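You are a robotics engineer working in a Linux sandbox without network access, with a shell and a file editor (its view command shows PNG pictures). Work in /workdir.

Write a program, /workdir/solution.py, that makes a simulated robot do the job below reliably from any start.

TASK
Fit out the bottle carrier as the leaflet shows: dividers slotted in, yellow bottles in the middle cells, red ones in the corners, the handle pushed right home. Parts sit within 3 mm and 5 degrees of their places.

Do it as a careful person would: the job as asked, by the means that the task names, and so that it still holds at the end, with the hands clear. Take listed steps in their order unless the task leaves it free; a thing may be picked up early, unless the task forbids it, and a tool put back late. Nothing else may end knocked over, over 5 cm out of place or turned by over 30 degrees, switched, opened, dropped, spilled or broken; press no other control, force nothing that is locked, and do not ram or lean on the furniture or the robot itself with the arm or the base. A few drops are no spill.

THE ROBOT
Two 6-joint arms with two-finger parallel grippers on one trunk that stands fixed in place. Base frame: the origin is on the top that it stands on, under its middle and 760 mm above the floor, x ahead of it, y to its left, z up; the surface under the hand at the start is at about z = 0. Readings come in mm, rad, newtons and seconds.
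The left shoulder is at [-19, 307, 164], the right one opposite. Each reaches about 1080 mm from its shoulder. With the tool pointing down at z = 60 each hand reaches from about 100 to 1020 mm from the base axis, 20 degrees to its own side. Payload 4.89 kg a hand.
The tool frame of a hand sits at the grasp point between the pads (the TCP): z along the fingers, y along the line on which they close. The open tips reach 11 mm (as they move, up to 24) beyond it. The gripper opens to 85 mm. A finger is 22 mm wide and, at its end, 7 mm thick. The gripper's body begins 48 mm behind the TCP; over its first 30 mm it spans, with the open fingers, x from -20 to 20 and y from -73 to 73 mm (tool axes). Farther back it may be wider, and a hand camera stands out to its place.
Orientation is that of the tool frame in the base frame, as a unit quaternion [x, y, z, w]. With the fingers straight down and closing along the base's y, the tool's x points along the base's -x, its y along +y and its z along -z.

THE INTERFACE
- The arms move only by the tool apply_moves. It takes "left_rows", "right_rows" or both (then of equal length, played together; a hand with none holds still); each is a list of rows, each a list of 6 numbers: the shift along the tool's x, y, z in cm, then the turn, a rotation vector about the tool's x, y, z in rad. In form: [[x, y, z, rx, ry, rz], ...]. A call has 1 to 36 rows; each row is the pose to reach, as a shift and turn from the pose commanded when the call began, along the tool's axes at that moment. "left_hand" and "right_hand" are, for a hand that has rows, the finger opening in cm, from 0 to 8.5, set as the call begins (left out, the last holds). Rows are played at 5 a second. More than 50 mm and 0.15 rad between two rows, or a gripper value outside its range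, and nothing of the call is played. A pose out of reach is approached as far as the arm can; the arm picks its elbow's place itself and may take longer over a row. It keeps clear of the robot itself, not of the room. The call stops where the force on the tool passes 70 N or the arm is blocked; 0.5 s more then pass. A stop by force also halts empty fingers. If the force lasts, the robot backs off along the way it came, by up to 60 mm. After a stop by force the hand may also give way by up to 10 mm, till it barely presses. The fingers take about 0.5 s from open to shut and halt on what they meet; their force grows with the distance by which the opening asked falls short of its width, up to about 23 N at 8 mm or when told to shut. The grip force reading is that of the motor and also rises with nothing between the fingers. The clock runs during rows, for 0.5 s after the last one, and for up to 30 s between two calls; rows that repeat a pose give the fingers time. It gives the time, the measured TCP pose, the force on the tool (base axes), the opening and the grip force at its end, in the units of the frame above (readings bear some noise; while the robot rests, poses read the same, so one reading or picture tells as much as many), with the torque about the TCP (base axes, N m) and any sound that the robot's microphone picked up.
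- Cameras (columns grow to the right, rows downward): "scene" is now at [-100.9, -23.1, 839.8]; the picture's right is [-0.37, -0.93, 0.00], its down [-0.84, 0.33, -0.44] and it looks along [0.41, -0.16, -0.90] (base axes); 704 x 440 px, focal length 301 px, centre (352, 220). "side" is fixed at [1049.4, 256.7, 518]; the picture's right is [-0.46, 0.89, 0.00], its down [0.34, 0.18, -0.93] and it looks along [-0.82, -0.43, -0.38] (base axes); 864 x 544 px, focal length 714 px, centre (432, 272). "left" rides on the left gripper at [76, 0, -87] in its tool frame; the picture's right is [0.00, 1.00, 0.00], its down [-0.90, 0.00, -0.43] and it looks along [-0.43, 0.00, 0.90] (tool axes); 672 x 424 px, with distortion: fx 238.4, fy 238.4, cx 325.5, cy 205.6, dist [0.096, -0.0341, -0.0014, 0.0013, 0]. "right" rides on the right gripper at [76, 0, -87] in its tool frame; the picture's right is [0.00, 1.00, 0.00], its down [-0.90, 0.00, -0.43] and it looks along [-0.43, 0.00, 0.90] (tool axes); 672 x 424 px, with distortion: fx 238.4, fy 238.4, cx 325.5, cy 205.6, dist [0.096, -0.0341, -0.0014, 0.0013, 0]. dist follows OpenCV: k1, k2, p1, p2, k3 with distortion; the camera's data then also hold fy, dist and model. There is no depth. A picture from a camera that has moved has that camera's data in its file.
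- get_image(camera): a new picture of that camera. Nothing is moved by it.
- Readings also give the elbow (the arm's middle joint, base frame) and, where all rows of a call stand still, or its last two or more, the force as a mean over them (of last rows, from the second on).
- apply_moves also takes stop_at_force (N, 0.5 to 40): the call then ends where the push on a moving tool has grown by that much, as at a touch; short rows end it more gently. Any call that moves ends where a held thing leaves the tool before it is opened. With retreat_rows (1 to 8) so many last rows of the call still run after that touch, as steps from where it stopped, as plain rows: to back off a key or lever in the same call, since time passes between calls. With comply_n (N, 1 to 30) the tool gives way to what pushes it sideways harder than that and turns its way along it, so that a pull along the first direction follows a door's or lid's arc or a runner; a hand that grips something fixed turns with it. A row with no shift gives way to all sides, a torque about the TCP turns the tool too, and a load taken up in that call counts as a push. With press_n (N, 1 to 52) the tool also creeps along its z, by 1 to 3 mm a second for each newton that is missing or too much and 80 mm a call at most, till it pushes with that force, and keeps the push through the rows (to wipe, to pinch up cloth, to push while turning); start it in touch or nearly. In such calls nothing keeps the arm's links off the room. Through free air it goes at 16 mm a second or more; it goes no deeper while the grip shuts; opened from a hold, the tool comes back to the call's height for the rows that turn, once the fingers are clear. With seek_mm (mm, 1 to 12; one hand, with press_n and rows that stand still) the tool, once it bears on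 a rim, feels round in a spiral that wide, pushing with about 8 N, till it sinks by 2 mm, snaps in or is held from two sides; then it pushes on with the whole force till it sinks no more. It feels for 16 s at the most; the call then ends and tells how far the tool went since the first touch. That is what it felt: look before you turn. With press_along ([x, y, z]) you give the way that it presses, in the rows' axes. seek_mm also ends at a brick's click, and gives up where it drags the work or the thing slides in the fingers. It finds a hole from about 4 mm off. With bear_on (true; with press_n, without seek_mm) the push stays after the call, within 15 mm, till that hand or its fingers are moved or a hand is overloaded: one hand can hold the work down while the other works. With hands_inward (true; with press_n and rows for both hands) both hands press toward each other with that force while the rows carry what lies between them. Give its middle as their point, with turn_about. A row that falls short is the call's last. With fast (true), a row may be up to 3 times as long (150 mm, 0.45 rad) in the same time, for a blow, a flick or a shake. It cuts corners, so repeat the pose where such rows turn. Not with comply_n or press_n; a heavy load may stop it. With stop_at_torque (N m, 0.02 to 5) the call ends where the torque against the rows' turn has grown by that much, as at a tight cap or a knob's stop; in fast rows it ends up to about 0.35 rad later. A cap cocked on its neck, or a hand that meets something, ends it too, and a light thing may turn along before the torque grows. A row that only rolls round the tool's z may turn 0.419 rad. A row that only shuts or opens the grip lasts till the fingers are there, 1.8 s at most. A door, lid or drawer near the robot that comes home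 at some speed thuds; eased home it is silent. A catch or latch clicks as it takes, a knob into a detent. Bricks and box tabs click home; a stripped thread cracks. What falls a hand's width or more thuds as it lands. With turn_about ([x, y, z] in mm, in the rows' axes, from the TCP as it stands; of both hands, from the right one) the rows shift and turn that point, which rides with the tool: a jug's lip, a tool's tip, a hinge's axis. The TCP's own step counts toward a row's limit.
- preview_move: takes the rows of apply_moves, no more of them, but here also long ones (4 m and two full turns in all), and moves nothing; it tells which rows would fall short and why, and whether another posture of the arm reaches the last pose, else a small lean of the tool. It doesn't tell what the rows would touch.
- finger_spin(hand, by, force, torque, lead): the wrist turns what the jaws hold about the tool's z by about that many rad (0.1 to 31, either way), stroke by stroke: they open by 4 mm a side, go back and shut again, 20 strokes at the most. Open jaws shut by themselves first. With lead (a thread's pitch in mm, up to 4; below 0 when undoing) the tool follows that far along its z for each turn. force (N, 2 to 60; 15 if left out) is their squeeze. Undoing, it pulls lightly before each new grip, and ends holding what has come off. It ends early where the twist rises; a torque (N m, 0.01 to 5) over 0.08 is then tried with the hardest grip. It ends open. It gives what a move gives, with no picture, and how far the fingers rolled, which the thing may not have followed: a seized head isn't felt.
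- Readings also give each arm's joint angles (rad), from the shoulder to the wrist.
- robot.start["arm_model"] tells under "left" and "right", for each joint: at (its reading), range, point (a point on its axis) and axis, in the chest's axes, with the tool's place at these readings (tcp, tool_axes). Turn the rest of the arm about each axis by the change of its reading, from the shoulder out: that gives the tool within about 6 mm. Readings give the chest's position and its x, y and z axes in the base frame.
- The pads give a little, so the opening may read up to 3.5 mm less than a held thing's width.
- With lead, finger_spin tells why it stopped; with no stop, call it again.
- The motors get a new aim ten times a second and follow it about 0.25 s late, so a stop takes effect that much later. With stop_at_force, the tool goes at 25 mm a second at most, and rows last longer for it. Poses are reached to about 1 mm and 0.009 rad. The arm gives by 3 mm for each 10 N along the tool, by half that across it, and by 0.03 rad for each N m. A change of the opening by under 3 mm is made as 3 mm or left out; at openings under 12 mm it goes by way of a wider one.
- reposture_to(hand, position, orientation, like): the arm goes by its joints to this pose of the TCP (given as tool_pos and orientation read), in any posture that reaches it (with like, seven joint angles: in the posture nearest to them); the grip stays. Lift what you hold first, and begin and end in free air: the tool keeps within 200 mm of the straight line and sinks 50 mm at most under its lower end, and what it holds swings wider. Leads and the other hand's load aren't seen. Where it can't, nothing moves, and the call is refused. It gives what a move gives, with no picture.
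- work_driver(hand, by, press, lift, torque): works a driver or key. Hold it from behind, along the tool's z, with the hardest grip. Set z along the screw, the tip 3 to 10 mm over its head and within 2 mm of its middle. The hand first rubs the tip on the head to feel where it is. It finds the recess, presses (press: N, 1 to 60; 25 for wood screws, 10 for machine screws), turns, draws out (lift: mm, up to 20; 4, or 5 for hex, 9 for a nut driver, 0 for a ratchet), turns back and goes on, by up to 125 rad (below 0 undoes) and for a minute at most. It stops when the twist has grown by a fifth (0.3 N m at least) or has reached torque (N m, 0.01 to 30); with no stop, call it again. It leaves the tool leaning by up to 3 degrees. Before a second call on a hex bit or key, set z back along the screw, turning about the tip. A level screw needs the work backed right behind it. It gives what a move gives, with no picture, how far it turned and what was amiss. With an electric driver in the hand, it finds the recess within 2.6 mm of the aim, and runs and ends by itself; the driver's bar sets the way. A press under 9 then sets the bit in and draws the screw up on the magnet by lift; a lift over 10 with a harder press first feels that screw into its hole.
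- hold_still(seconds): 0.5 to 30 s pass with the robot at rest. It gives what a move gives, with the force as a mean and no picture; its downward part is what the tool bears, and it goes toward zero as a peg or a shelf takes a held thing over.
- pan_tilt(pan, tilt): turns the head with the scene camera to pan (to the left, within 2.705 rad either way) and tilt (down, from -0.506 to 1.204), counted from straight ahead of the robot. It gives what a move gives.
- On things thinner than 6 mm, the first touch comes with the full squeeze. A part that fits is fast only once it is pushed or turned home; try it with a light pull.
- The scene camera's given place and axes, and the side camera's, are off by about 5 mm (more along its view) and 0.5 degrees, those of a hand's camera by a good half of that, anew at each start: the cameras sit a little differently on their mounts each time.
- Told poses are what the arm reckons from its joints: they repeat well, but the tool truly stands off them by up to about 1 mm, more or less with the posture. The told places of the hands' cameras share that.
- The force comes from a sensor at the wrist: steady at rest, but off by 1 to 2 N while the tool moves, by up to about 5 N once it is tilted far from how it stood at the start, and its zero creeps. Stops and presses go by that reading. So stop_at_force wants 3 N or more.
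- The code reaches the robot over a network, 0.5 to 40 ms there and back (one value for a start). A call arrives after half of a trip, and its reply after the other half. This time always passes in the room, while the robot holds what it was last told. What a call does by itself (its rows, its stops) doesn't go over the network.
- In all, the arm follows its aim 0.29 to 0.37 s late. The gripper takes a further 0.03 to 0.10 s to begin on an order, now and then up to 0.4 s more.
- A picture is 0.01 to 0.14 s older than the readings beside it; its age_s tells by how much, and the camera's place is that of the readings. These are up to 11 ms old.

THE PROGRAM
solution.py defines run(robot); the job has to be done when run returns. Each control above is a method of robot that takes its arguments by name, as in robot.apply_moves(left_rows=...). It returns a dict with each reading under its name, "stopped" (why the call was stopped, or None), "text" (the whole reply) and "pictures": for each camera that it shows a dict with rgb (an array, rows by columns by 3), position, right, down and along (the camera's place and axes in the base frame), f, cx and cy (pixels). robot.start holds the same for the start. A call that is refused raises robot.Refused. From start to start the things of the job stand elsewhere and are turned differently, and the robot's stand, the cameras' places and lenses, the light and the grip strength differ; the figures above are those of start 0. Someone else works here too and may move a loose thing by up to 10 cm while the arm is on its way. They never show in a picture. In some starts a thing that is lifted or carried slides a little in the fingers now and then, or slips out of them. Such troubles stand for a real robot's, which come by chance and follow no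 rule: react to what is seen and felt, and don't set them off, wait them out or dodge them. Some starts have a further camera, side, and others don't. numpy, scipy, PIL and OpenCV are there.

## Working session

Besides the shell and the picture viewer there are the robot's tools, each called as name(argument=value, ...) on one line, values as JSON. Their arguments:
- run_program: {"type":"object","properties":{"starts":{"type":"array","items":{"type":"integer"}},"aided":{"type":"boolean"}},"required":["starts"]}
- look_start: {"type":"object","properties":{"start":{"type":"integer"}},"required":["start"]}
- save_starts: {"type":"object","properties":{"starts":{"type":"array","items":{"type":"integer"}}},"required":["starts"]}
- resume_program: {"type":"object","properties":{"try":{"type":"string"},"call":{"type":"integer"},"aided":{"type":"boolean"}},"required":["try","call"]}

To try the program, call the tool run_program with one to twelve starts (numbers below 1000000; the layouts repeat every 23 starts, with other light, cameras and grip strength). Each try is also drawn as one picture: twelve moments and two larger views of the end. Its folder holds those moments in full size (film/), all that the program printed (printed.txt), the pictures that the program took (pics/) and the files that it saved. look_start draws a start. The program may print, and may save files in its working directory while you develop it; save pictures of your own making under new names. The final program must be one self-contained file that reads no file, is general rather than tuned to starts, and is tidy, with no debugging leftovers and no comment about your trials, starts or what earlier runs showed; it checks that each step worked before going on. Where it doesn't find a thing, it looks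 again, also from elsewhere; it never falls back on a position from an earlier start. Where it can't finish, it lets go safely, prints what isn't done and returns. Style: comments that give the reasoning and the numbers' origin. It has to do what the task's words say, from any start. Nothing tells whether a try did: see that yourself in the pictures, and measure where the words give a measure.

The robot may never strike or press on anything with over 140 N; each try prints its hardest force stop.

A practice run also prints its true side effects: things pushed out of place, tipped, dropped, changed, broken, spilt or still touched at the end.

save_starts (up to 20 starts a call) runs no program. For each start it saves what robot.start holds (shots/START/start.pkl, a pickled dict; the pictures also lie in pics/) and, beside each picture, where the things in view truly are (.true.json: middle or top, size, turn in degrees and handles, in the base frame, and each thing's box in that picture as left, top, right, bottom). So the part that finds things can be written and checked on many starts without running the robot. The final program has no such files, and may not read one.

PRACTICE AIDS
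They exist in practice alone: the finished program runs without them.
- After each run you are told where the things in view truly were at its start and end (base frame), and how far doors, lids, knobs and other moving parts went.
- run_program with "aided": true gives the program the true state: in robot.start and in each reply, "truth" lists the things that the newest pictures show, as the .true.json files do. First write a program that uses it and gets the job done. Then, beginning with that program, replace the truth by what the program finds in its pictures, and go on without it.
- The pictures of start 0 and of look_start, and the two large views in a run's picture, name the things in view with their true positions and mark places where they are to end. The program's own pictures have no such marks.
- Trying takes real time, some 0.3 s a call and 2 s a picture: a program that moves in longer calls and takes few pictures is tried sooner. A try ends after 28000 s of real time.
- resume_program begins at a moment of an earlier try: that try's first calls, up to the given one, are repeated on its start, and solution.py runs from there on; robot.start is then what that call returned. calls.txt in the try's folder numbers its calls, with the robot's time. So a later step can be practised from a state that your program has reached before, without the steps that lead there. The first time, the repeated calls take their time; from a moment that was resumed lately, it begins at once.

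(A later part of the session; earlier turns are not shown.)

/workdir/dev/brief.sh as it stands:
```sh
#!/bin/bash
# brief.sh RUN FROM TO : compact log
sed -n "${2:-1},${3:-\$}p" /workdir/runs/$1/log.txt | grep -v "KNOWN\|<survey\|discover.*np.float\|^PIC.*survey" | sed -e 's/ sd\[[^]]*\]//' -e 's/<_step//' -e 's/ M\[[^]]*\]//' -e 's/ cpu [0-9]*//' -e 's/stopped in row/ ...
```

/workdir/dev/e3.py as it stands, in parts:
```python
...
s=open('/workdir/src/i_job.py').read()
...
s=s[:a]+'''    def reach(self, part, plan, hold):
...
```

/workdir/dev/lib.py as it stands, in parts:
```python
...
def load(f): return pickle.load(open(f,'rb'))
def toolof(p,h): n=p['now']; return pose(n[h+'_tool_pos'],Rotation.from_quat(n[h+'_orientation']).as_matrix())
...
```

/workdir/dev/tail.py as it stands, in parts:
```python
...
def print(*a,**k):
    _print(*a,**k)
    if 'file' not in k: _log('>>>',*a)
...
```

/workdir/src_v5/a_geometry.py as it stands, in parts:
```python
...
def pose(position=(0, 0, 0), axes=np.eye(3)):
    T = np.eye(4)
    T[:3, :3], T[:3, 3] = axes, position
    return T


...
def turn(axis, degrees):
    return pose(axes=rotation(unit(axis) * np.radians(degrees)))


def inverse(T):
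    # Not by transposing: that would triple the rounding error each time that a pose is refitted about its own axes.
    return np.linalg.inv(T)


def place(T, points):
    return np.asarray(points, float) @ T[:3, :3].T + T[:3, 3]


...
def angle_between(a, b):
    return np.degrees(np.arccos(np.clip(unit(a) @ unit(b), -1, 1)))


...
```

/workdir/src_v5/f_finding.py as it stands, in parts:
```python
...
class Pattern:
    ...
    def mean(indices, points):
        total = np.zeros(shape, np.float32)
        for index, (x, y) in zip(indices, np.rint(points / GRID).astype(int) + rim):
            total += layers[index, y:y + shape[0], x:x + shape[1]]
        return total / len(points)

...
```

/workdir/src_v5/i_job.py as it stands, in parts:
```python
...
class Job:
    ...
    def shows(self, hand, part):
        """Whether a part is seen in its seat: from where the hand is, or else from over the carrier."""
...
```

```bash
cd /workdir/dev; W=175 ./brief.sh 038_start98 | grep -v "discover" | awk '/slipped from the fingers/{c++} c>=2' | grep -v "   f bottle\|   f handle\|travel<park" | awk '{ if ($1=="f") { if (prev!="" && key!=$2) print prev; prev=$0; key=$2 } else { if (prev!="") print prev; prev=""; print } }' | head -n 190
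```

```text
>>> The short divider: it slipped from the fingers. Looking again.
  l t722.1 n4 f p[429.9,-126.7,150.6] F[0.0,-1.5,0.8] w14.8 grip<let_go 
  l t724.4 n8 f p[430.0,-126.8,268.1] F[-0.1,-1.9,1.2] w14.8 rise<let_go 
   f carrier s0.90 n451 [-0.2,0.4,-0.1,0.4]  fit
CHOSE short [407.0,-103.0,47.0] 5.6 ('left',[-25.0,0.0,97.0],'lean',25.0)
CHOSE short [244.0,47.0,61.0] 5.5 ('left',[-25.0,0.0,97.0],'lean',25.0)
  l t758.0 n11 f p[430.1,-113.1,267.3] F[0.0,-1.8,1.2] w34.8 travel<reach<take 
PIC 078_review left review<reach<take
   f short s0.74 n44 [1.1,-0.3,-0.0,0.1] ERR[0.0,0.0,1.1] tilt 0/0.0 dyaw -0.2 fit
  l t764.1 n9 f8.0 p[428.8,-111.4,152.8] F[0.0,-1.8,1.4] w34.8 reach<take 
PIC 079_review left review<reach<take
   f short s0.84 n46 [-0.1,-0.4,-0.1,-0.0] ERR[0.3,0.3,1.1] tilt 0/0.0 dyaw -0.2 fit
  l t768.0 n8 f8.0 p[429.4,-111.1,97.8] F[-0.1,-2.1,0.7] w34.8 reach<take 
  l t769.6 n4 f p[429.4,-111.1,97.9] F[-0.3,-2.3,1.1] w6.1 grip<shut<take 
  l t771.9 n8 f p[429.2,-111.6,150.8] F[0.1,-2.1,0.4] w6.1 take 
  l t780.2 n12 f20.0 p[320.1,-202.5,190.6] F[-0.7,-2.2,0.3] w6.1 travel<carry<arrive 
PIC 080_sight left sight<arrive
   f short s0.79 n46 [-0.6,0.1,1.2,-0.0,0.6,0.0] ERR[-0.6,0.8,0.5] tilt 0/0.7 dyaw 0.1 measure_load
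   f carrier s0.79 n256 [-1.3,-0.8,-0.4,-0.0] ERR[0.1,2.0,0.7] tilt 0/0.0 dyaw 0.1 fit
  l t788.0 n10 f6 p[175.9,-151.8,191.4] F[0.3,-2.1,1.1] w6.1 leg<advance 
PIC 081_sight left sight<leg<advance
   f short s0.80 n46 [0.0,0.2,-0.2,-0.0,-0.1,0.0] ERR[-1.1,1.1,0.1] tilt 1/0.2 dyaw 0.0 measure_load
   f carrier s0.72 n354 [0.4,0.3,-0.2,-0.1] ERR[0.2,1.6,0.5] tilt 0/0.0 dyaw 0.0 fit
  l t790.9 n10 f6 p[178.0,-147.8,190.7] F[-0.7,-1.6,0.4] w6.1 leg<advance 
PIC 082_sight left sight<leg<advance
   f short s0.83 n46 [0.5,0.2,-0.6,-0.0,-0.4,0.0] ERR[-0.9,0.8,0.9] tilt 1/0.7 dyaw -0.2 measure_load
   f carrier s0.70 n367 [0.3,-0.1,0.1,0.1] ERR[0.0,1.3,0.6] tilt 0/0.0 dyaw 0.1 fit
  l t793.5 n7 f6 p[177.6,-148.1,168.0] F[-0.4,-2.8,1.3] w6.1 leg<advance 
PIC 083_sight left sight<leg<advance
   f short s0.89 n45 [-0.2,0.1,0.1,-0.0,-0.0,0.0] ERR[-0.7,0.4,0.3] tilt 0/0.2 dyaw -0.0 measure_load
   f carrier s0.69 n336 [-0.2,0.2,0.1,0.0] ERR[0.3,1.4,0.7] tilt 0/0.0 dyaw 0.1 fit
  l t797.6 n8 f12 p[178.0,-148.8,106.5] F[-0.6,-1.9,0.7] w6.1 leg<advance 
  l t799.2 n6 f8.0 p[178.1,-148.9,106.0] F[-0.6,-2.4,1.7] w6.1 leg<advance row 5: TOUCH
  l t800.8 n4 f p[177.1,-148.0,105.9] F[-0.5,-2.7,0.8] w15.9 grip<release 
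  l t803.5 n10 f p[177.2,-147.3,267.3] F[-0.3,-1.9,0.4] w15.9 rise 
PRESSED None
  l t807.5 n16 f p[195.1,-153.2,267.9] F[-0.1,-0.7,0.9] w0.0 travel<press<press_down 
  l t814.4 n7 f25 p[195.3,-154.4,124.1] F[-1.9,0.6,15.6] w0.0 press<press_down<settle 
  l t816.8 n9 f p[194.9,-153.7,266.5] F[-0.2,-0.9,0.5] w0.0 rise<press<press_down 
PRESSED 0.10000000000006537
PRESSED None
PRESSED None
>>> The short divider: it is stuck above its place. Looking again.
   f carrier s0.90 n450 [0.7,0.6,-0.0,0.0]  fit
CHOSE short [244.0,47.0,60.0] 5.5 ('left',[-25.0,0.0,97.0],'lean',25.0)
CHOSE short [244.0,48.0,46.0] 5.5 ('left',[-25.0,0.0,97.0],'lean',25.0)
  l t852.1 n8 f p[268.6,43.2,267.6] F[-0.1,-1.1,0.5] w34.8 travel<reach<take 
PIC 089_review left review<reach<take
   f carrier s0.74 n497 [1.5,-1.0,-0.5,-0.0] ERR[-1.2,0.3,0.2] tilt 0/0.0 dyaw 0.0 fit
   f short s0.00 n4 [0.0,0.0,0.0,0.0] sd0.0 ERR[0.5,1.6,-14.2] tilt 0/0.0 dyaw 0.1 fit
>>> The short divider: it is not where it was. Looking again.
   f carrier s0.90 n450 [-1.3,1.1,0.0,0.0]  fit
CHOSE short [243.0,48.0,60.0] 5.4 ('left',[-25.0,0.0,97.0],'lean',30.0)
  l t986.0 n17 f p[267.6,42.8,268.3] F[-0.4,-1.9,0.4] w34.8 travel<reach<take 
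PIC 103_review left review<reach<take
   f carrier s0.75 n477 [-1.7,2.7,-0.3,1.3] ERR[-1.0,0.2,0.1] tilt 0/0.0 dyaw -0.7 fit
   f short s0.88 n44 [0.3,0.7,0.1,-0.1] ERR[-0.0,0.9,0.4] tilt 0/0.0 dyaw 0.3 fit
  l t992.0 n9 f8.0 p[267.8,42.5,166.9] F[-0.4,-1.9,0.6] w34.8 reach<take 
PIC 104_review left review<reach<take
   f carrier s0.75 n311 [-0.6,0.3,0.3,0.0] ERR[-0.7,0.5,0.2] tilt 0/0.0 dyaw -0.7 fit
   f short s0.94 n46 [-0.1,0.3,0.4,-0.1] ERR[0.2,1.1,0.8] tilt 0/0.0 dyaw 0.1 fit
  l t996.1 n8 f8.0 p[267.3,42.5,112.4] F[-0.4,-1.3,0.7] w34.8 reach<take 
  l t997.7 n4 f p[267.2,42.4,112.4] F[-0.7,-2.1,1.0] w6.1 grip<shut<take 
  l t999.8 n7 f p[268.2,42.8,150.9] F[-0.7,-1.6,-0.9] w6.1 take 
  l t1017.9 n26 f20.0 p[323.6,-198.5,191.0] F[0.4,-2.2,0.4] w6.1 travel<carry<arrive 
PIC 105_sight left sight<arrive
   f short s0.88 n46 [-0.3,0.2,0.6,-0.0,0.1,0.0] ERR[0.1,0.8,0.2] tilt 0/0.3 dyaw -0.5 measure_load
   f carrier s0.79 n275 [-1.8,0.2,0.4,-0.0] ERR[-0.0,2.1,0.6] tilt 0/0.0 dyaw -0.7 fit
  l t1025.6 n10 f6 p[180.1,-150.6,191.8] F[1.2,-1.9,0.7] w6.1 leg<advance 
PIC 106_sight left sight<leg<advance
   f short s0.75 n46 [-0.7,0.1,1.3,-0.0,-0.0,0.0] ERR[-1.6,0.1,-0.3] tilt 1/0.0 dyaw 0.4 measure_load
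   f carrier s0.23 n357 [7.3,-9.1,0.5,-1.1] ERR[5.0,-0.1,1.0] tilt 0/0.0 dyaw 3.3 fit
  l t1028.0 n5 f20.0 p[189.0,-156.9,192.7] F[-0.1,-1.2,1.3] w6.1 leg<advance 
  l t1030.6 n7 f6 p[164.6,-147.1,192.8] F[1.6,-1.4,0.2] w6.1 leg<advance 
PIC 107_sight left sight<leg<advance
   f short s0.72 n46 [0.4,0.0,-0.0,-0.0,-0.0,0.0] ERR[-1.1,0.6,-0.1] tilt 1/0.1 dyaw -0.4 measure_load
   f carrier s0.53 n349 [5.0,-0.6,0.1,-1.9] ERR[3.3,10.0,0.4] tilt 0/0.0 dyaw -0.3 fit
  l t1033.0 n4 f20.0 p[173.0,-156.8,192.7] F[-0.4,0.2,0.7] w6.1 leg<advance 
  l t1035.1 n7 f6 p[160.3,-151.2,192.6] F[3.6,-0.2,1.3] w6.4 leg<advance 
PIC 108_sight left sight<leg<advance
   f short s0.74 n46 [0.5,-0.1,-1.5,0.0,-0.8,0.0] ERR[-0.7,-0.3,0.7] tilt 2/1.2 dyaw -0.4 measure_load
   f carrier s0.52 n345 [3.6,0.7,0.3,-1.5] ERR[4.4,9.5,0.8] tilt 0/0.0 dyaw 0.2 fit
  l t1037.6 n4 f20.0 p[170.1,-161.0,191.0] F[1.7,2.5,1.4] w6.7 leg<advance the right upper arm leant on something,up to 5 N
  l t1039.8 n7 f7 p[159.2,-155.6,191.3] F[6.0,0.9,0.9] w7.2 leg<advance the right upper arm leant on something,up to 5 N
PIC 109_sight left sight<leg<advance
   f short s0.77 n46 [-0.1,-0.1,0.3,0.0,-0.1,-0.0] ERR[-2.1,-1.2,0.3] tilt 5/0.8 dyaw -0.4 measure_load
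   f carrier s0.73 n347 [9.7,0.4,-0.2,-0.6] ERR[-0.5,1.5,0.6] tilt 0/0.0 dyaw -0.4 fit
  l t1041.6 n4 f20.0 p[167.2,-169.1,191.5] F[3.0,3.7,3.0] w8.4 leg<advance the right upper arm leant on something,up to 7 N
  l t1043.8 n7 f7 p[156.1,-163.1,191.3] F[6.0,0.6,1.4] w8.7 leg<advance the right upper arm leant on something,up to 7 N
PIC 110_sight left sight<leg<advance
   f short s0.65 n46 [-0.0,-0.0,0.6,-0.0,0.4,0.0] ERR[-4.6,-4.2,0.0] tilt 9/0.2 dyaw -0.5 measure_load
   f carrier s0.73 n345 [-0.0,2.0,-0.0,-2.0] ERR[0.3,1.7,0.6] tilt 0/0.0 dyaw -0.4 fit
  l t1046.7 n10 f6 p[156.7,-159.7,191.3] F[2.4,1.3,1.1] w6.7 leg<advance the right upper arm leant on something,up to 6 N
PIC 111_sight left sight<leg<advance
   f short s0.71 n46 [-0.6,0.0,1.1,-0.0,-0.6,0.0] ERR[-2.5,-0.5,-0.2] tilt 3/0.3 dyaw 0.5 measure_load
   f carrier s0.73 n343 [0.2,-0.2,0.1,-0.1] ERR[0.1,1.6,0.7] tilt 0/0.0 dyaw -0.5 fit
  l t1049.0 n7 f6 p[157.2,-159.6,181.8] F[3.1,0.5,-0.3] w6.4 leg<advance the right upper arm leant on something,up to 6 N row 6: TOUCH
PIC 112_sight left sight<leg<advance
   f short s0.72 n46 [-0.2,0.0,0.1,-0.0,0.5,0.0] ERR[-2.4,-0.9,-0.4] tilt 3/0.7 dyaw -0.4 measure_load
   f carrier s0.72 n336 [-0.1,0.0,-0.1,-0.0] ERR[0.1,1.7,0.6] tilt 0/0.0 dyaw -0.5 fit
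  l t1050.7 n4 f20.0 p[157.3,-159.8,193.0] F[1.6,1.5,-1.4] w6.7 leg<advance the right upper arm leant on something,up to 5 N
  l t1052.8 n7 f6 p[158.3,-159.9,181.9] F[2.2,0.4,2.2] w6.7 leg<advance the right upper arm leant on something,up to 6 N row 6: TOUCH
PIC 113_sight left sight<leg<advance
   f short s0.76 n46 [-0.1,0.1,-0.3,-0.0,0.2,0.0] ERR[-1.7,-0.7,-0.4] tilt 3/0.0 dyaw 0.5 measure_load
   f carrier s0.73 n338 [-0.3,0.3,0.3,-0.1] ERR[0.6,1.8,0.8] tilt 0/0.0 dyaw -0.6 fit
  l t1054.6 n4 f20.0 p[156.2,-158.9,192.1] F[2.4,1.7,-1.1] w6.7 leg<advance the right upper arm leant on something,up to 6 N
  l t1056.6 n7 f6 p[156.6,-159.3,182.3] F[2.2,0.9,-1.0] w6.7 leg<advance the right upper arm leant on something,up to 6 N row 6: TOUCH
PIC 114_sight left sight<leg<advance
   f short s0.75 n46 [0.6,0.0,-1.5,-0.0,-0.3,0.0] ERR[-1.8,-1.5,0.4] tilt 3/0.5 dyaw -0.4 measure_load
   f carrier s0.72 n335 [0.2,-0.1,0.1,0.0] ERR[0.4,1.6,0.9] tilt 0/0.0 dyaw -0.6 fit
  l t1058.3 n4 f20.0 p[155.7,-160.5,192.5] F[3.0,2.8,-1.2] w6.7 leg<advance the right upper arm leant on something,up to 6 N
  l t1060.4 n7 f7 p[156.8,-160.3,181.7] F[2.4,1.1,-0.2] w6.7 leg<advance the right upper arm leant on something,up to 6 N row 6: TOUCH
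PIC 115_sight left sight<leg<advance
   f short s0.72 n46 [-0.1,-0.0,0.0,-0.0,0.6,0.0] ERR[-2.2,-0.7,-0.1] tilt 3/0.7 dyaw 0.5 measure_load
   f carrier s0.73 n337 [0.0,0.0,0.0,-0.1] ERR[0.4,1.5,1.0] tilt 0/0.0 dyaw -0.7 fit
  l t1062.1 n4 f20.0 p[156.5,-159.0,192.6] F[1.3,1.6,-1.0] w6.7 leg<advance the right upper arm leant on something,up to 6 N
  l t1064.2 n7 f7 p[157.3,-159.0,182.4] F[1.3,2.0,0.6] w6.4 leg<advance the right upper arm leant on something,up to 6 N row 6: TOUCH
PIC 116_sight left sight<leg<advance
   f short s0.74 n46 [-0.2,0.0,0.0,-0.0,0.0,0.0] ERR[-1.3,-0.9,-0.7] tilt 2/0.2 dyaw 0.1 measure_load
   f carrier s0.72 n333 [-0.3,0.2,0.1,-0.2] ERR[0.7,1.7,1.0] tilt 0/0.0 dyaw 0.1 fit
  l t1065.9 n4 f20.0 p[157.5,-160.3,192.8] F[2.0,1.6,-0.9] w6.7 leg<advance the right upper arm leant on something,up to 6 N
  l t1068.0 n7 f7 p[158.7,-160.4,181.8] F[2.1,0.2,1.6] w6.7 leg<advance the right upper arm leant on something,up to 6 N row 6: TOUCH
PIC 117_sight left sight<leg<advance
   f short s0.73 n46 [0.5,-0.1,-1.0,0.0,-0.5,0.0] ERR[-1.4,-1.7,0.4] tilt 3/0.6 dyaw 0.2 measure_load
   f carrier s0.73 n340 [0.3,-0.2,-0.2,0.0] ERR[0.4,1.5,0.8] tilt 0/0.0 dyaw 0.2 fit
  l t1069.7 n4 f20.0 p[154.4,-159.0,191.1] F[2.9,1.1,-0.5] w6.7 leg<advance the right upper arm leant on something,up to 5 N
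  l t1071.8 n7 f7 p[154.7,-158.6,181.6] F[2.8,0.6,0.2] w6.7 leg<advance the right upper arm leant on something,up to 6 N row 6: TOUCH
PIC 118_sight left sight<leg<advance
   f short s0.74 n46 [-0.3,-0.0,0.9,-0.0,0.8,0.0] ERR[-2.4,-1.2,-0.3] tilt 3/0.7 dyaw 0.4 measure_load
   f carrier s0.72 n332 [0.0,-0.1,0.1,-0.1] ERR[0.4,1.5,0.9] tilt 0/0.0 dyaw 0.1 fit
  l t1073.5 n4 f20.0 p[156.6,-160.0,190.7] F[0.9,2.1,-0.5] w6.7 leg<advance the right upper arm leant on something,up to 6 N
  l t1075.6 n7 f12 p[157.3,-159.5,181.4] F[1.3,1.1,1.8] w6.7 leg<advance the right upper arm leant on something,up to 6 N row 6: TOUCH
PIC 119_sight left sight<leg<advance
   f short s0.79 n46 [-0.2,0.0,-0.0,0.0,-0.1,0.0] ERR[-1.2,-1.5,0.4] tilt 3/0.1 dyaw 0.0 measure_load
   f carrier s0.73 n337 [-0.2,0.2,-0.3,-0.0] ERR[0.7,1.5,0.6] tilt 0/0.0 dyaw 0.1 fit
  l t1084.5 n16 f20.0 p[285.3,-238.7,192.1] F[-0.1,-2.6,1.3] w6.1 advance the right upper arm leant on something,up to 7 N
>>> The short divider: it did not go into its opening. Looking again.
  l t1105.5 n28 f20.0 p[267.2,41.2,149.5] F[-0.6,-1.8,0.0] w6.1 travel<carry<set_down 
PIC 120_set_down left set_down<let_go
   f short s0.69 n45 [-2.2,0.1,2.6,-0.0,2.3,0.0] ERR[-0.3,0.4,1.0] tilt 3/2.4 dyaw -0.2 measure_load
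  l t1107.7 n7 f8.0 p[266.1,41.2,140.6] F[-1.4,-1.3,4.0] w6.1 set_down<let_go 
PIC 121_set_down left set_down<let_go
   f short s0.67 n46 [0.5,0.1,-0.5,-0.0,0.9,0.0] ERR[-0.6,0.6,2.3] tilt 1/1.5 dyaw -0.1 measure_load
  l t1109.4 n7 f8.0 p[266.2,41.9,140.6] F[0.6,-2.2,1.7] w6.1 set_down<let_go row 5: TOUCH
  l t1111.1 n4 f p[266.1,42.0,140.6] F[-0.2,-1.3,0.3] w15.9 grip<release<set_down 
  l t1113.6 n9 f p[288.5,38.1,195.2] F[-0.5,-2.0,-0.5] w15.9 set_down<let_go 
  l t1115.4 n6 f p[288.7,38.1,268.1] F[-0.5,-2.0,-0.1] w15.9 rise<set_down<let_go 
   f carrier s0.91 n447 [0.5,-0.2,-0.0,-0.4]  fit
CHOSE short [227.0,51.0,61.0] 3.2 ('right',[25.0,0.0,97.0],'lean',25.0)
  r t1243.9 n26 f p[201.8,55.1,268.0] F[-0.3,-1.0,-0.7] w34.8 travel<reach<take 
PIC 133_review right review<reach<take
   f carrier s0.17 n409 [-4.6,-1.5,-0.1,-0.6] ERR[-19.5,-1.7,0.5] tilt 0/0.0 dyaw -6.5 fit
   f short s0.94 n46 [-0.0,1.0,-0.1,-0.0] ERR[-0.2,-0.0,0.5] tilt 0/0.0 dyaw -0.3 fit
  r t1250.3 n9 f8.0 p[202.3,54.2,166.4] F[-0.5,-0.5,-0.2] w34.8 reach<take 
PIC 134_review right review<reach<take
   f carrier s0.78 n244 [-0.1,0.1,0.4,-0.0] ERR[-1.0,-0.1,0.8] tilt 0/0.0 dyaw 0.1 fit
   f short s0.84 n46 [-0.1,0.9,0.0,-0.2] ERR[-0.1,-0.4,0.5] tilt 0/0.0 dyaw -0.4 fit
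  r t1254.3 n8 f8.0 p[202.5,54.2,111.4] F[-0.5,-0.8,-0.4] w34.8 reach<take 
  r t1256.2 n4 f p[202.4,54.1,111.4] F[-0.4,-0.2,-0.3] w6.1 grip<shut<take 
  r t1258.2 n7 f p[202.5,53.6,150.9] F[-1.4,-0.6,-1.3] w6.1 take 
  r t1284.3 n32 f20.0 p[277.1,-188.6,299.4] F[-0.5,-0.4,-0.9] w6.1 travel<carry<arrive 
  r t1289.6 n7 f20.0 p[277.4,-188.4,190.8] F[-0.8,-0.9,-0.2] w6.1 travel<carry<arrive 
PIC 135_sight right sight<arrive
   f short s0.84 n46 [-0.5,0.1,2.0,-0.0,-2.4,0.0] ERR[-0.3,-0.1,0.9] tilt 2/2.3 dyaw 0.2 measure_load
   f carrier s0.83 n63 [-1.8,0.9,-0.0,-0.2] ERR[0.5,1.2,0.8] tilt 0/0.0 dyaw -0.0 fit
  r t1291.6 n6 f p[276.4,-187.6,292.7] F[-1.0,-0.5,-1.6] w6.1 arrive 
PIC 136_sight right sight<arrive
   f short s0.85 n46 [0.0,0.1,-0.2,-0.0,0.1,0.0] ERR[0.3,0.5,1.0] tilt 0/0.1 dyaw -0.1 measure_load
   f carrier s0.87 n124 [-1.8,0.2,0.1,0.1] ERR[-0.1,1.4,1.0] tilt 0/0.0 dyaw 0.2 fit
  r t1302.7 n12 f6 p[136.7,-127.6,192.3] F[1.1,0.5,-0.8] w6.1 leg<advance 
PIC 137_sight right sight<leg<advance
   f short s0.76 n46 [-0.2,-0.2,1.7,0.0,1.2,-0.0] ERR[-0.5,-0.6,-0.5] tilt 2/1.4 dyaw -0.3 measure_load
   f carrier s0.31 n342 [7.1,-7.8,-0.4,-1.9] ERR[3.7,-1.4,0.4] tilt 0/0.0 dyaw 2.4 fit
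  r t1306.5 n10 f6 p[134.1,-131.7,193.0] F[-0.3,0.1,-1.3] w6.1 leg<advance 
PIC 138_sight right sight<leg<advance
   f short s0.90 n45 [-0.4,0.1,0.3,-0.0,1.4,0.0] ERR[-0.0,-0.5,-0.6] tilt 1/1.3 dyaw 0.0 measure_load
   f carrier s0.36 n346 [7.9,-8.1,-0.2,-2.2] ERR[3.0,-1.0,0.6] tilt 0/0.0 dyaw 2.1 fit
  r t1309.3 n8 f20.0 p[122.5,-127.4,193.4] F[0.9,0.5,-0.2] w6.4 leg<advance 
  r t1312.0 n10 f6 p[119.9,-132.3,192.6] F[-0.7,-0.4,-0.8] w6.1 leg<advance 
PIC 139_sight right sight<leg<advance
   f short s0.88 n45 [-0.6,0.1,0.8,-0.0,0.8,0.0] ERR[0.1,-0.7,-0.6] tilt 0/0.7 dyaw -0.2 measure_load
   f carrier s0.83 n356 [10.1,-3.0,0.1,-3.5] ERR[0.7,-0.0,0.7] tilt 0/0.0 dyaw 0.3 fit
  r t1314.3 n7 f20.0 p[113.4,-131.8,193.3] F[1.0,1.0,-0.5] w6.4 leg<advance 
  r t1316.9 n10 f6 p[110.1,-136.5,193.6] F[-0.6,-0.3,-0.8] w6.1 leg<advance 
PIC 140_sight right sight<leg<advance
   f short s0.74 n45 [-0.9,-0.1,2.9,0.0,-0.7,-0.0] ERR[-0.2,-1.1,-0.2] tilt 2/0.9 dyaw -0.1 measure_load
   f carrier s0.83 n374 [9.8,-1.8,-0.0,-3.3] ERR[0.2,0.4,0.6] tilt 0/0.0 dyaw -0.0 fit
  r t1319.2 n7 f20.0 p[105.8,-138.8,193.8] F[0.2,1.5,-1.1] w6.4 leg<advance 
  r t1321.9 n10 f7 p[102.1,-142.2,193.8] F[-1.0,-0.8,-1.1] w6.1 leg<advance 
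PIC 141_sight right sight<leg<advance
```

```bash
cd /workdir; grep -B3 -h "left the tool" runs/0*/log.txt | grep -v "PIC\|   fit" | sed -e 's/ F\[[^]]*\] M\[[^]]*\]//' -e 's/the held thing left the tool.*/LOST/' -e 's/, /,/g' -e 's/<_step//' | cut -c1-140
```

```text
  r t564.0 n8 f8.0 p[222.3,-498.0,177.6] w52.5 take<fetch 
  r t565.7 n4 f p[222.4,-497.9,177.8] w26.5 grip<shut<take 
  r t567.5 n7 f p[222.6,-498.0,217.0] w0.0 lift<fetch stopped in row 7 (right hand): LOST
--
  l t147.8 n8 f8.0 p[295.6,120.8,112.0] w34.8 take 
  l t149.5 n4 f p[295.7,120.8,112.1] w5.9 grip<shut<take 
  l t151.6 n7 f p[295.0,120.7,152.7] w5.9 take 
  l t154.3 n10 f p[295.2,120.9,334.5] w0.0 take heard: thud stopped in row 10 (left hand): LOST
--
  r t430.6 n8 f8.0 p[222.2,-249.8,176.4] w52.2 take 
  r t432.3 n4 f p[221.8,-249.3,176.6] w26.6 grip<shut<take 
  r t433.9 n7 f p[222.1,-249.9,215.3] w0.0 take stopped in row 6 (right hand): LOST
--
  r t314.9 n4 f p[318.0,-495.5,177.2] w26.7 grip<shut<take 
  r t316.9 n7 f p[319.1,-494.7,216.3] w26.7 take 
  r t319.5 n10 f p[318.7,-495.2,400.8] w26.7 take 
  r t324.3 n22 f p[208.5,-120.9,400.8] w0.0 travel<carry<arrive stopped in row 20 (right hand): LOST
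--
  l t237.8 n8 f8.0 p[277.9,171.0,112.0] w34.8 take 
  l t239.5 n4 f p[277.9,171.0,112.0] w6.0 grip<shut<take 
  l t241.6 n7 f p[277.6,171.2,151.3] w6.0 take 
  l t258.5 n24 f20.0 p[401.5,-91.5,190.1] w0.0 travel<carry<arrive stopped in row 24 (left hand): LOST
--
  r t286.8 n7 f p[412.4,-159.5,66.7] w54.1 trial<_run 
>>> lifted [([410.0,-139.0,43.0],-14.0,90)] [412.4,-159.5,66.7] [-3.2,-0.7,-2.3] 54.1
  r t289.0 n10 f p[413.1,-159.1,143.4] w0.0 trial<_run heard: thud stopped in row 9 (right hand): LOST
--
  r t522.5 n6 f5 p[400.7,-114.7,24.9] w60.1 reach<take<turn_over stopped in row 5 (right hand): TOUCH
  r t524.2 n4 f p[400.7,-114.6,25.2] w54.1 grip<shut<take 
  r t526.4 n7 f p[400.7,-114.9,65.0] w54.1 take<turn_over<stand_up 
  r t528.6 n36 f20.0 p[400.8,-114.8,103.0] w43.2 travel<carry<set_down stopped in row 3 (right hand): LOST
--
  l t244.9 n8 f8.0 p[291.5,167.8,112.3] w34.6 reach<take 
  l t246.5 n4 f p[291.5,167.8,112.3] w5.9 grip<shut<take 
  l t248.6 n7 f p[291.1,168.0,151.6] w5.9 take 
  l t253.0 n20 f20.0 p[364.4,107.4,152.1] w0.0 travel<carry<arrive stopped in row 5 (left hand): LOST
--
  l t146.8 n8 f8.0 p[292.8,165.4,111.7] w34.7 reach<take 
  l t148.4 n4 f p[292.8,165.4,111.7] w5.9 grip<shut<take 
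  l t150.4 n7 f p[292.4,164.3,150.8] w5.9 take 
  l t154.3 n24 f20.0 p[366.7,132.5,151.0] w0.0 travel<carry<arrive stopped in row 5 (left hand): LOST
--
  r t298.2 n8 f8.0 p[311.0,-391.7,176.8] w52.0 reach<take 
  r t299.8 n4 f p[311.1,-391.6,177.0] w26.4 grip<shut<take 
  r t301.3 n7 f p[310.5,-391.7,215.0] w0.0 take stopped in row 6 (right hand): LOST
--
  l t148.0 n8 f8.0 p[288.0,171.0,111.3] w35.0 reach<take 
  l t149.7 n4 f p[288.1,171.0,111.4] w6.1 grip<shut<take 
  l t151.8 n7 f p[287.8,171.2,150.5] w6.1 take 
  l t166.6 n23 f20.0 p[401.8,-55.1,171.1] w0.0 travel<carry<arrive stopped in row 21 (left hand): LOST
--
  r t351.7 n6 f5 p[364.7,-117.2,24.9] w60.0 reach<take<turn_over stopped in row 5 (right hand): TOUCH
  r t353.4 n4 f p[364.4,-116.8,25.6] w54.0 grip<shut<take 
  r t355.7 n8 f p[364.4,-117.4,79.4] w54.0 take<turn_over<stand_up 
  r t358.6 n23 f20.0 p[365.8,-109.5,117.0] w0.0 travel<carry<set_down stopped in row 8 (right hand): LOST
--
  l t544.8 n8 f8.0 p[393.8,11.7,96.9] w35.0 reach<take 
  l t546.6 n4 f p[393.9,11.7,97.0] w6.1 grip<shut<take 
  l t548.6 n8 f p[393.7,11.6,151.0] w0.0 take stopped in row 8 (left hand): LOST
--
  r t502.2 n8 f8.0 p[222.4,-336.2,176.6] w52.3 reach<take 
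  r t504.1 n4 f p[222.4,-336.3,176.8] w26.9 grip<shut<take 
  r t505.7 n7 f p[222.7,-336.8,216.3] w0.0 take stopped in row 7 (right hand): LOST
--
      discover fallen long 1 None
  r t573.5 n8 f8.0 p[299.2,-217.3,78.2] w34.8 reach<take 
  r t575.2 n4 f p[299.5,-217.2,78.2] w6.1 grip<shut<take 
  r t577.1 n8 f p[299.1,-217.3,129.2] w0.0 take stopped in row 8 (right hand): LOST
--
  l t702.0 n8 f8.0 p[280.5,131.9,111.5] w34.8 reach<take 
  l t703.9 n4 f p[280.5,131.8,111.5] w6.1 grip<shut<take 
  l t706.0 n7 f p[280.3,132.0,151.4] w6.1 take 
  l t720.4 n30 f20.0 p[429.8,-126.5,150.6] w0.0 travel<carry<arrive stopped in row 16 (left hand): LOST
```

```bash
cd /workdir/dev; cat > t_seat.py <<'E'
from lib import *
import re
rows=[]
for run in sorted(glob.glob('/workdir/runs/'+(sys.argv[1] if len(sys.argv)>1 else '03[168]')+'*')):
    P=sorted(glob.glob(run+'/*shows.pkl'))
    if not P or 'fitted out' not in open(run+'/printed.txt').read(): continue
    T=[t for f in P[-3:] for t in (load(f)['truth'] or [])]
    last={}
    for f in P[-2:]:
        tr=load(f)['truth'] or []
    c=[t for t in tr if t['name']=='bottle carrier']; L=[t for t in tr if 'long' in t['name']]
    if not c: print(run,'no carrier'); continue
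    C=pose((*c[0]['centre'][:2],0))@turn(Z,c[0]['yaw'])
    out=[]
    for t in tr:
        if 'small' in t['name']:
            p=place(inverse(C),t['centre'])[:2]; n=np.array([66*np.rint(p[0]/66),33*np.sign(p[1])]); out.append((tuple(n),p-n)); rows.append((*n,*(p-n)))
    print(os.path.basename(run),c[0]['centre'],c[0]['yaw'],' '.join(f"{d[0]:+.0f},{d[1]:+.0f}" for n,d in sorted(out,key=lambda o:o[0])))
R=np.array(rows)
for u in(-66,0,66):
    for v in(-33,33):
        m=R[(R[:,0]==u)&(R[:,1]==v)][:,2:]; print(u,v,len(m),m.mean(0),m.std(0),np.linalg.norm(m,axis=1).max().round(1))
E
python t_seat.py
```

```text
031_start69 [225.0, -115.0, 110.0] -90.0 +2,+0 +1,+1 +0,-2 -1,-1 -0,+1 -2,+1
031_start73 [225.0, -116.0, 110.0] -90.0 +2,+0 +2,-1 +2,+2 +1,-1 +1,+1 -2,+2
031_start76 [225.0, -117.0, 110.0] -90.0 +1,+0 +1,+0 -1,+0 +0,-1 -1,+0 -1,+0
031_start83 [225.0, -16.0, 110.0] -90.0 +0,+1 +0,+1 +1,+0 +2,+0 -2,+0 -1,+1
031_start88 [225.0, -16.0, 110.0] -90.0 +1,+0 +1,+0 -0,+0 +0,+1 +0,-2 -1,+1
031_start90 [225.0, -117.0, 110.0] -90.0 +1,-1 +1,+0 +1,+0 +0,-1 -0,-1 +0,+1
036_start100 [225.0, -17.0, 110.0] -90.0 -1,-1 +2,+0 -1,+1 +1,-1 +0,-1 -1,+0
036_start101 [225.0, 24.0, 110.0] -91.0 +1,+1 -2,+2 -1,-1 +0,+1 -2,-1 -2,+1
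036_start107 [224.0, -66.0, 110.0] -90.0 +0,+1 -2,+2 +2,-2 +1,+1 -1,+0 +0,+0
036_start113 [225.0, -116.0, 110.0] -90.0 +2,+0 +2,+0 +0,+0 +0,+0 -0,+0 -2,+1
036_start121 [225.0, -115.0, 110.0] -90.0 +0,+1 +1,+0 +0,+0 +0,+1 -0,+1 -1,+0
036_start153 [224.0, -66.0, 110.0] -90.0 -2,+1 +1,+1 +2,-1 +1,+1 -2,-1 -2,+0
036_start75 [225.0, -116.0, 110.0] -90.0 +0,+0 +1,+0 +1,-1 +0,+0 -1,+1 -1,-1
036_start84 [225.0, -65.0, 110.0] -90.0 +0,+0 -2,+1 +2,-1 +0,+0 -2,-1 -2,+0
038_start111 [226.0, -17.0, 110.0] -90.0 -1,+0 +1,+0 -1,+0 +0,+0 -2,-2 -2,+1
038_start114 [225.0, -115.0, 110.0] -90.0 +2,-1 +1,+0 -1,+0 +0,-1 -0,+0 -1,+1
038_start130 [224.0, -66.0, 110.0] -90.0 -1,+0 +0,+2 +2,+0 +0,+0 -2,-1 +0,+0
038_start44 [225.0, -117.0, 110.0] -90.0 -1,-1 +0,+0 -1,+1 +0,-1 -0,-1 -1,+0
038_start47 [225.0, -66.0, 110.0] -90.0 +0,+0 +1,+1 +1,+0 -1,+0 -3,-1 -3,+2
038_start85 [225.0, -66.0, 110.0] -90.0 +0,+0 +0,+1 +0,+0 +1,+1 -2,+0 -1,+0
-66 -33 20 [0.28 0.04] [1.13 0.66] 2.2
-66 33 20 [0.52 0.54] [1.17 0.79] 2.8
0 -33 20 [ 0.38 -0.2 ] [1.19 0.93] 2.8
0 33 20 [ 0.27 -0.05] [0.7  0.81] 2.0
66 -33 20 [-0.97 -0.39] [1.09 0.91] 3.2
66 33 20 [-1.28  0.56] [0.77 0.74] 3.6
```

```bash
cd /workdir/dev; W=175 ./brief.sh 038_start47 | grep -v "discover" | awk '/STEP .*red/{c++} c>=1 && c<=2' | awk '{ if ($1=="f") { if (prev!="" && key!=$2) print prev; prev=$0; key=$2 } else { if (prev!="") print prev; prev=""; print } }' | grep -v "review" | tail -n 75
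```

```text
=== STEP ('bottle','red') [66.0,-33.0,8.0]
CHOSE bottle [311.0,-343.0,96.0] 11.7 ('right',[0.0,0.0,163.0],'lean',0.0)
  r t367.1 n10 f p[310.3,-343.3,268.8] F[0.7,0.5,0.1] w52.0 travel<reach<take 
   f bottle s0.62 n142 [0.7,0.9,-0.1] ERR[0.7,1.4,-0.9] tilt 0/0.0 fit
  r t370.3 n7 f8.0 p[310.9,-343.3,232.3] F[0.3,0.6,0.8] w52.0 reach<take 
   f bottle s0.58 n160 [-0.4,0.2,-0.3] ERR[-0.3,0.9,-1.3] tilt 0/0.0 fit
  r t374.2 n8 f8.0 p[310.5,-343.3,176.4] F[-0.1,0.3,0.8] w52.0 reach<take 
  r t375.8 n4 f p[310.3,-343.2,176.7] F[-0.5,0.5,0.4] w26.9 grip<shut<take 
  r t377.8 n7 f p[310.1,-343.2,217.0] F[0.1,0.3,-4.2] w26.9 take 
  r t383.3 n24 f p[343.8,-127.3,276.5] F[0.2,0.3,-4.3] w26.9 travel<carry<arrive 
PIC 044_sight right sight<arrive
   f bottle s0.65 n150 [-0.3,-0.2,0.4,-0.0,0.5,0.0] ERR[0.9,0.5,-1.4] tilt 0/0.5 measure_load
   f carrier s0.78 n306 [0.4,0.5,0.3,0.2] ERR[0.9,0.7,0.3] tilt 0/0.0 dyaw 0.1 fit
  r t391.0 n10 f6 p[192.5,-127.6,277.0] F[0.5,0.4,-4.1] w26.9 leg<advance 
PIC 045_sight right sight<leg<advance
   f bottle s0.64 n136 [-1.5,-0.3,1.2,0.0,0.5,-0.0] ERR[0.5,0.7,-1.8] tilt 1/0.3 measure_load
   f carrier s0.73 n314 [-0.2,-0.1,0.1,-0.2] ERR[0.7,0.9,0.3] tilt 0/0.0 dyaw -0.1 fit
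  r t393.2 n7 f6 p[191.6,-131.6,277.3] F[0.5,0.4,-3.7] w26.9 leg<advance 
PIC 046_sight right sight<leg<advance
   f bottle s0.60 n132 [-1.4,-0.3,1.2,0.0,1.3,-0.0] ERR[1.0,0.7,-1.6] tilt 0/1.1 measure_load
   f carrier s0.72 n308 [-0.1,0.4,0.1,-0.0] ERR[1.1,1.0,0.4] tilt 0/0.0 dyaw -0.2 fit
  r t396.8 n8 f6 p[192.0,-131.4,229.2] F[-0.2,0.4,-3.4] w26.9 leg<advance 
PIC 047_sight right sight<leg<advance
   f bottle s0.56 n105 [-1.5,-0.1,0.8,-0.1,1.6,0.0] ERR[0.4,0.5,-1.6] tilt 0/1.5 measure_load
   f carrier s0.72 n311 [-0.0,-0.2,-0.0,0.0] ERR[0.8,1.0,0.5] tilt 0/0.0 dyaw -0.1 fit
  r t400.8 n8 f12 p[192.4,-132.0,172.0] F[-0.1,0.3,-3.8] w26.9 leg<advance 
  r t402.4 n9 f8.0 p[192.2,-132.0,170.9] F[-0.1,0.4,-2.5] w26.9 leg<advance row 5: TOUCH
  r t404.0 n4 f p[192.2,-132.0,170.9] F[0.2,0.4,0.3] w46.1 grip<release 
  r t406.0 n7 f p[192.8,-132.4,268.1] F[0.5,0.1,-0.4] w46.4 rise 
PIC 048_shows right shows<settle
   f carrier s0.68 n443 [0.2,-0.0,0.0,-0.0] ERR[0.8,0.7,0.5] tilt 0/0.0 dyaw -0.2 fit
   f bottle s0.70 n90 [-0.9,1.6,-0.3] ERR[0.7,-0.5,-0.3] tilt 0/0.0 shows
SETTLED True
=== STEP ('bottle','red') [66.0,33.0,8.0]
CHOSE bottle [306.0,-255.0,96.0] 11.8 ('right',[0.0,0.0,163.0],'lean',0.0)
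  r t410.1 n14 f p[305.0,-256.5,268.3] F[0.0,0.5,0.1] w52.5 travel<reach<take 
   f bottle s0.61 n144 [0.2,0.1,-0.3] ERR[0.3,0.7,-0.9] tilt 0/0.0 fit
  r t413.2 n7 f8.0 p[306.0,-255.5,231.6] F[0.4,0.4,0.4] w52.0 reach<take 
   f bottle s0.67 n160 [0.2,-0.1,-0.3] ERR[0.5,0.5,-1.2] tilt 0/0.0 fit
  r t417.1 n8 f8.0 p[306.5,-255.4,176.5] F[-0.1,0.0,0.3] w52.0 reach<take 
  r t418.7 n4 f p[305.8,-255.4,176.9] F[1.1,0.3,0.3] w26.4 grip<shut<take 
  r t420.7 n7 f p[306.0,-255.7,216.9] F[0.1,0.7,-4.1] w26.4 take 
  r t424.6 n16 f p[344.6,-128.1,276.2] F[0.4,0.2,-4.2] w26.4 travel<carry<arrive 
PIC 051_sight right sight<arrive
   f bottle s0.56 n149 [-1.0,-0.4,1.3,0.2,-1.8,0.0] ERR[2.7,3.3,-1.5] tilt 0/1.7 measure_load
   f carrier s0.72 n467 [-0.3,-0.5,-0.2,0.2] ERR[0.3,1.0,0.3] tilt 0/0.0 dyaw 0.0 fit
  r t429.8 n8 f6 p[258.6,-127.8,276.5] F[0.3,1.0,-3.8] w26.4 leg<advance 
PIC 052_sight right sight<leg<advance
   f bottle s0.73 n135 [-0.6,0.1,0.5,-0.1,0.6,0.0] ERR[-0.2,0.3,-0.7] tilt 0/0.7 measure_load
   f carrier s0.74 n321 [-0.1,-0.0,0.2,-0.2] ERR[0.4,1.0,0.4] tilt 0/0.0 dyaw -0.2 fit
  r t432.0 n7 f6 p[258.4,-132.0,276.7] F[-0.1,0.9,-3.8] w26.4 leg<advance 
PIC 053_sight right sight<leg<advance
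   f bottle s0.73 n130 [-0.8,-0.2,0.9,0.0,0.4,0.0] ERR[-0.1,0.1,-1.1] tilt 1/0.3 measure_load
   f carrier s0.72 n326 [-0.1,0.4,0.1,-0.0] ERR[0.8,1.1,0.5] tilt 0/0.0 dyaw -0.2 fit
  r t435.6 n8 f6 p[258.0,-131.8,229.7] F[0.1,0.5,-3.5] w26.4 leg<advance 
PIC 054_sight right sight<leg<advance
   f bottle s0.66 n95 [0.2,-0.0,-0.1,-0.0,0.5,0.0] ERR[-0.0,-0.6,-0.6] tilt 1/0.7 measure_load
   f carrier s0.71 n295 [0.1,-0.1,0.2,0.0] ERR[0.6,1.0,0.7] tilt 0/0.0 dyaw -0.1 fit
  r t439.5 n8 f12 p[257.9,-131.7,172.3] F[0.2,0.3,-3.3] w26.4 leg<advance 
  r t441.0 n8 f8.0 p[258.1,-131.6,171.3] F[0.2,1.1,-2.0] w26.4 leg<advance row 5: TOUCH
  r t442.6 n4 f p[258.1,-131.6,171.3] F[0.2,0.7,0.9] w46.1 grip<release 
  r t444.6 n7 f p[257.8,-132.1,268.0] F[0.1,0.7,-0.3] w46.1 rise 
PIC 055_shows right shows<settle
   f carrier s0.68 n405 [-0.3,-0.2,-0.1,0.0] ERR[0.4,1.3,0.6] tilt 0/0.0 dyaw -0.2 fit
   f bottle s0.69 n87 [1.2,1.5,-0.3] ERR[-0.5,-0.3,-0.1] tilt 0/0.0 shows
SETTLED True
```

```bash
cd /workdir/dev; cat > t_bh.py <<'E'
from lib import *
from collections import Counter
first=Counter(); last=Counter(); rows=[]
for run in sorted(glob.glob('/workdir/runs/03[168]*')):
    seq=[]
    for f in sorted(glob.glob(run+'/[0-9]*.pkl')):
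        nm=os.path.basename(f)
        if 'sight' not in nm:
            if seq:
                first[seq[0][0]]+=1; last[seq[-1][0]]+=1; rows.append(seq)
            seq=[]; continue
        p=load(f)
        if not p['load']: continue
        h,(i,G)=next(iter(p['load'].items())); k,T,c,s=p['things'][i]
        if k!='bottle': continue
        tool=toolof(p,h); mid=place(tool@inverse(G),(0,0,82.5))
        ts=[t for t in p['truth'] if 'small' in t['name'] and np.linalg.norm(mid-t['centre'])<30]
        if not ts: continue
        t=ts[0]
        if not seq: G0=G
        e0=tool[:3,:3].T@(place(tool@inverse(G0),(0,0,82.5))-t['centre']); e=tool[:3,:3].T@(mid-t['centre'])
        seq.append((t['tilt'],e0,e,angle_between(G0[:3,2],-Z),t['size']))
print(first,last)
for name,k,j in(('prior at first',0,1),('prior at last',-1,1),('est before last',-1,2)):
    E=np.array([s[k][j] for s in rows]); print(name,len(E),E.mean(0),E.std(0))
E=np.array([s[-1][1] for s in rows]); m=np.abs(E[:,2])>3.5; print('slid',[ (s[0][0],s[-1][0],s[-1][1].round(0).tolist(),round(s[0][3])) for s,mm in zip(rows,m) if mm])
print(Counter(round(s[0][3]) for s in rows), rows[0][0][4])
E
python t_bh.py
```

```text
Counter({0: 113, 1: 12}) Counter({0: 85, 1: 40})
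prior at first 125 [ 0.05 -0.09 -0.36] [0.87 0.44 2.55]
prior at last 125 [ 0.07 -0.12 -0.37] [0.88 0.42 2.47]
est before last 125 [-0.34 -0.05  0.69] [0.94 0.65 1.34]
slid [(0, 0, [-0.0, -0.0, -5.0], 0), (0, 1, [0.0, -0.0, -6.0], 0), (0, 0, [0.0, 0.0, -5.0], 0), (0, 1, [-0.0, -0.0, -4.0], 0), (0, 0, [-0.0, -1.0, -5.0], 0), (1, 0, [-0.0, 1.0, -22.0], 0), (0, 1, [2.0, 0.0, -4.0], 10), (0, 0, [4.0, -0.0, -9.0], 20)]
Counter({0: 76, 20: 34, 10: 13, 30: 2}) [56.0, 56.0, 165.0]
```

```bash
cd /workdir/dev; W=175 ./brief.sh 038_start98 | grep -v "   f \|^PIC" | tail -n 22; cat > q.py <<'E'
import glob,re,collections
import numpy as np
# best in-hand support at each sight
res=collections.defaultdict(list)
for L in sorted(glob.glob('/workdir/runs/03[0168]*/log.txt')):
    lines=open(L).read().split('\n')
    for i,l in enumerate(lines):
        if l.startswith('PIC') and 'sight<arrive' in l:
            fs=[]
            for m in lines[i+1:i+4]:
                if 'measure_load' in m: fs.append((float(m.split()[2][1:]),int(m.split()[3][1:]),m.split()[1]))
            if fs: b=max(fs); res[b[2]].append((b[0],b[1],L.split('/')[3]))
for k,v in res.items(): print(k,len(v),np.median([x[0] for x in v]),sorted(v)[:8], min(x[1] for x in v))
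E
python q.py
```

```text
  r t1319.2 n7 f20.0 p[105.8,-138.8,193.8] F[0.2,1.5,-1.1] w6.4 leg<advance 
  r t1321.9 n10 f7 p[102.1,-142.2,193.8] F[-1.0,-0.8,-1.1] w6.1 leg<advance 
      discover carrier 1 (0.81,364,[137.5,-138.9,110.8])
  r t1324.6 n7 f20.0 p[100.9,-144.1,194.7] F[0.3,0.6,-0.7] w6.4 leg<advance 
  r t1327.3 n10 f7 p[97.5,-147.8,194.2] F[-0.8,-0.6,-1.2] w6.1 leg<advance 
  r t1329.6 n7 f20.0 p[96.3,-151.6,194.9] F[0.4,1.1,-0.5] w6.4 leg<advance 
  r t1332.2 n10 f7 p[91.8,-155.3,194.9] F[-0.6,-0.4,-1.3] w6.1 leg<advance 
  r t1334.5 n7 f20.0 p[86.8,-154.0,195.2] F[0.5,0.9,-0.2] w6.4 leg<advance 
  r t1337.2 n10 f7 p[82.4,-158.5,195.4] F[-0.5,-0.2,-1.2] w6.1 leg<advance 
  r t1339.5 n7 f20.0 p[80.5,-159.7,195.2] F[0.4,0.6,0.0] w6.4 leg<advance 
  r t1342.1 n10 f12 p[76.3,-162.7,194.1] F[-0.7,0.0,-1.1] w6.1 leg<advance 
  r t1352.1 n13 f20.0 p[276.3,-186.5,194.4] F[-1.1,-0.4,-1.8] w6.1 advance 
>>> The short divider: it did not go into its opening. Looking again.
  r t1354.9 n11 f p[276.2,-186.7,339.2] F[-1.6,-0.4,-2.1] w6.1 let_go 
  r t1384.0 n35 f20.0 p[200.8,54.7,155.5] F[-0.7,-0.8,-0.8] w6.1 travel<carry<set_down 
  r t1386.3 n7 f8.0 p[200.9,54.6,141.0] F[-0.9,-0.5,-1.2] w6.1 set_down<let_go 
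  r t1389.0 n7 f8.0 p[201.1,55.1,116.1] F[-0.9,-0.2,0.0] w6.1 set_down<let_go row 7: TOUCH
  r t1390.7 n4 f p[201.1,55.1,116.2] F[-0.2,-0.7,-1.1] w15.9 grip<release<set_down 
  r t1393.1 n9 f p[177.1,58.3,169.6] F[-0.8,0.0,-1.1] w15.9 set_down<let_go 
  r t1395.2 n7 f p[177.5,58.4,268.0] F[-0.5,-0.2,-1.3] w15.9 rise<set_down<let_go 
>>> Stopped: the right arm could not get out of the way.
>>> Not done: short divider,short divider,yellow bottle,yellow bottle,red bottle,red bottle,red bottle,red bottle,handle.
long 26 0.81 [(0.32, 50, '038_start98'), (0.6, 52, '038_start104'), (0.69, 48, '030_start59'), (0.7, 51, '036_start84'), (0.72, 52, '030_start64'), (0.72, 52, '036_start101'), (0.73, 49, '031_start76'), (0.73, 63, '038_start85')] 48
short 51 0.85 [(0.59, 45, '031_start73'), (0.67, 51, '031_start83'), (0.71, 45, '031_start73'), (0.72, 54, '038_start130'), (0.73, 43, '036_start121'), (0.75, 45, '031_start83'), (0.76, 44, '030_start59'), (0.78, 45, '036_start107')] 43
bottle 144 0.65 [(0.52, 150, '038_start85'), (0.53, 73, '038_start114'), (0.53, 149, '036_start84'), (0.55, 74, '036_start121'), (0.55, 146, '036_start101'), (0.56, 148, '036_start101'), (0.56, 151, '036_start84'), (0.57, 77, '031_start73')] 56
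handle 23 0.69 [(0.56, 92, '036_start84'), (0.58, 106, '030_start59'), (0.6, 97, '031_start83'), (0.6, 101, '036_start101'), (0.6, 108, '031_start90'), (0.61, 103, '036_start100'), (0.62, 103, '036_start113'), (0.66, 104, '031_start76')] 91
```

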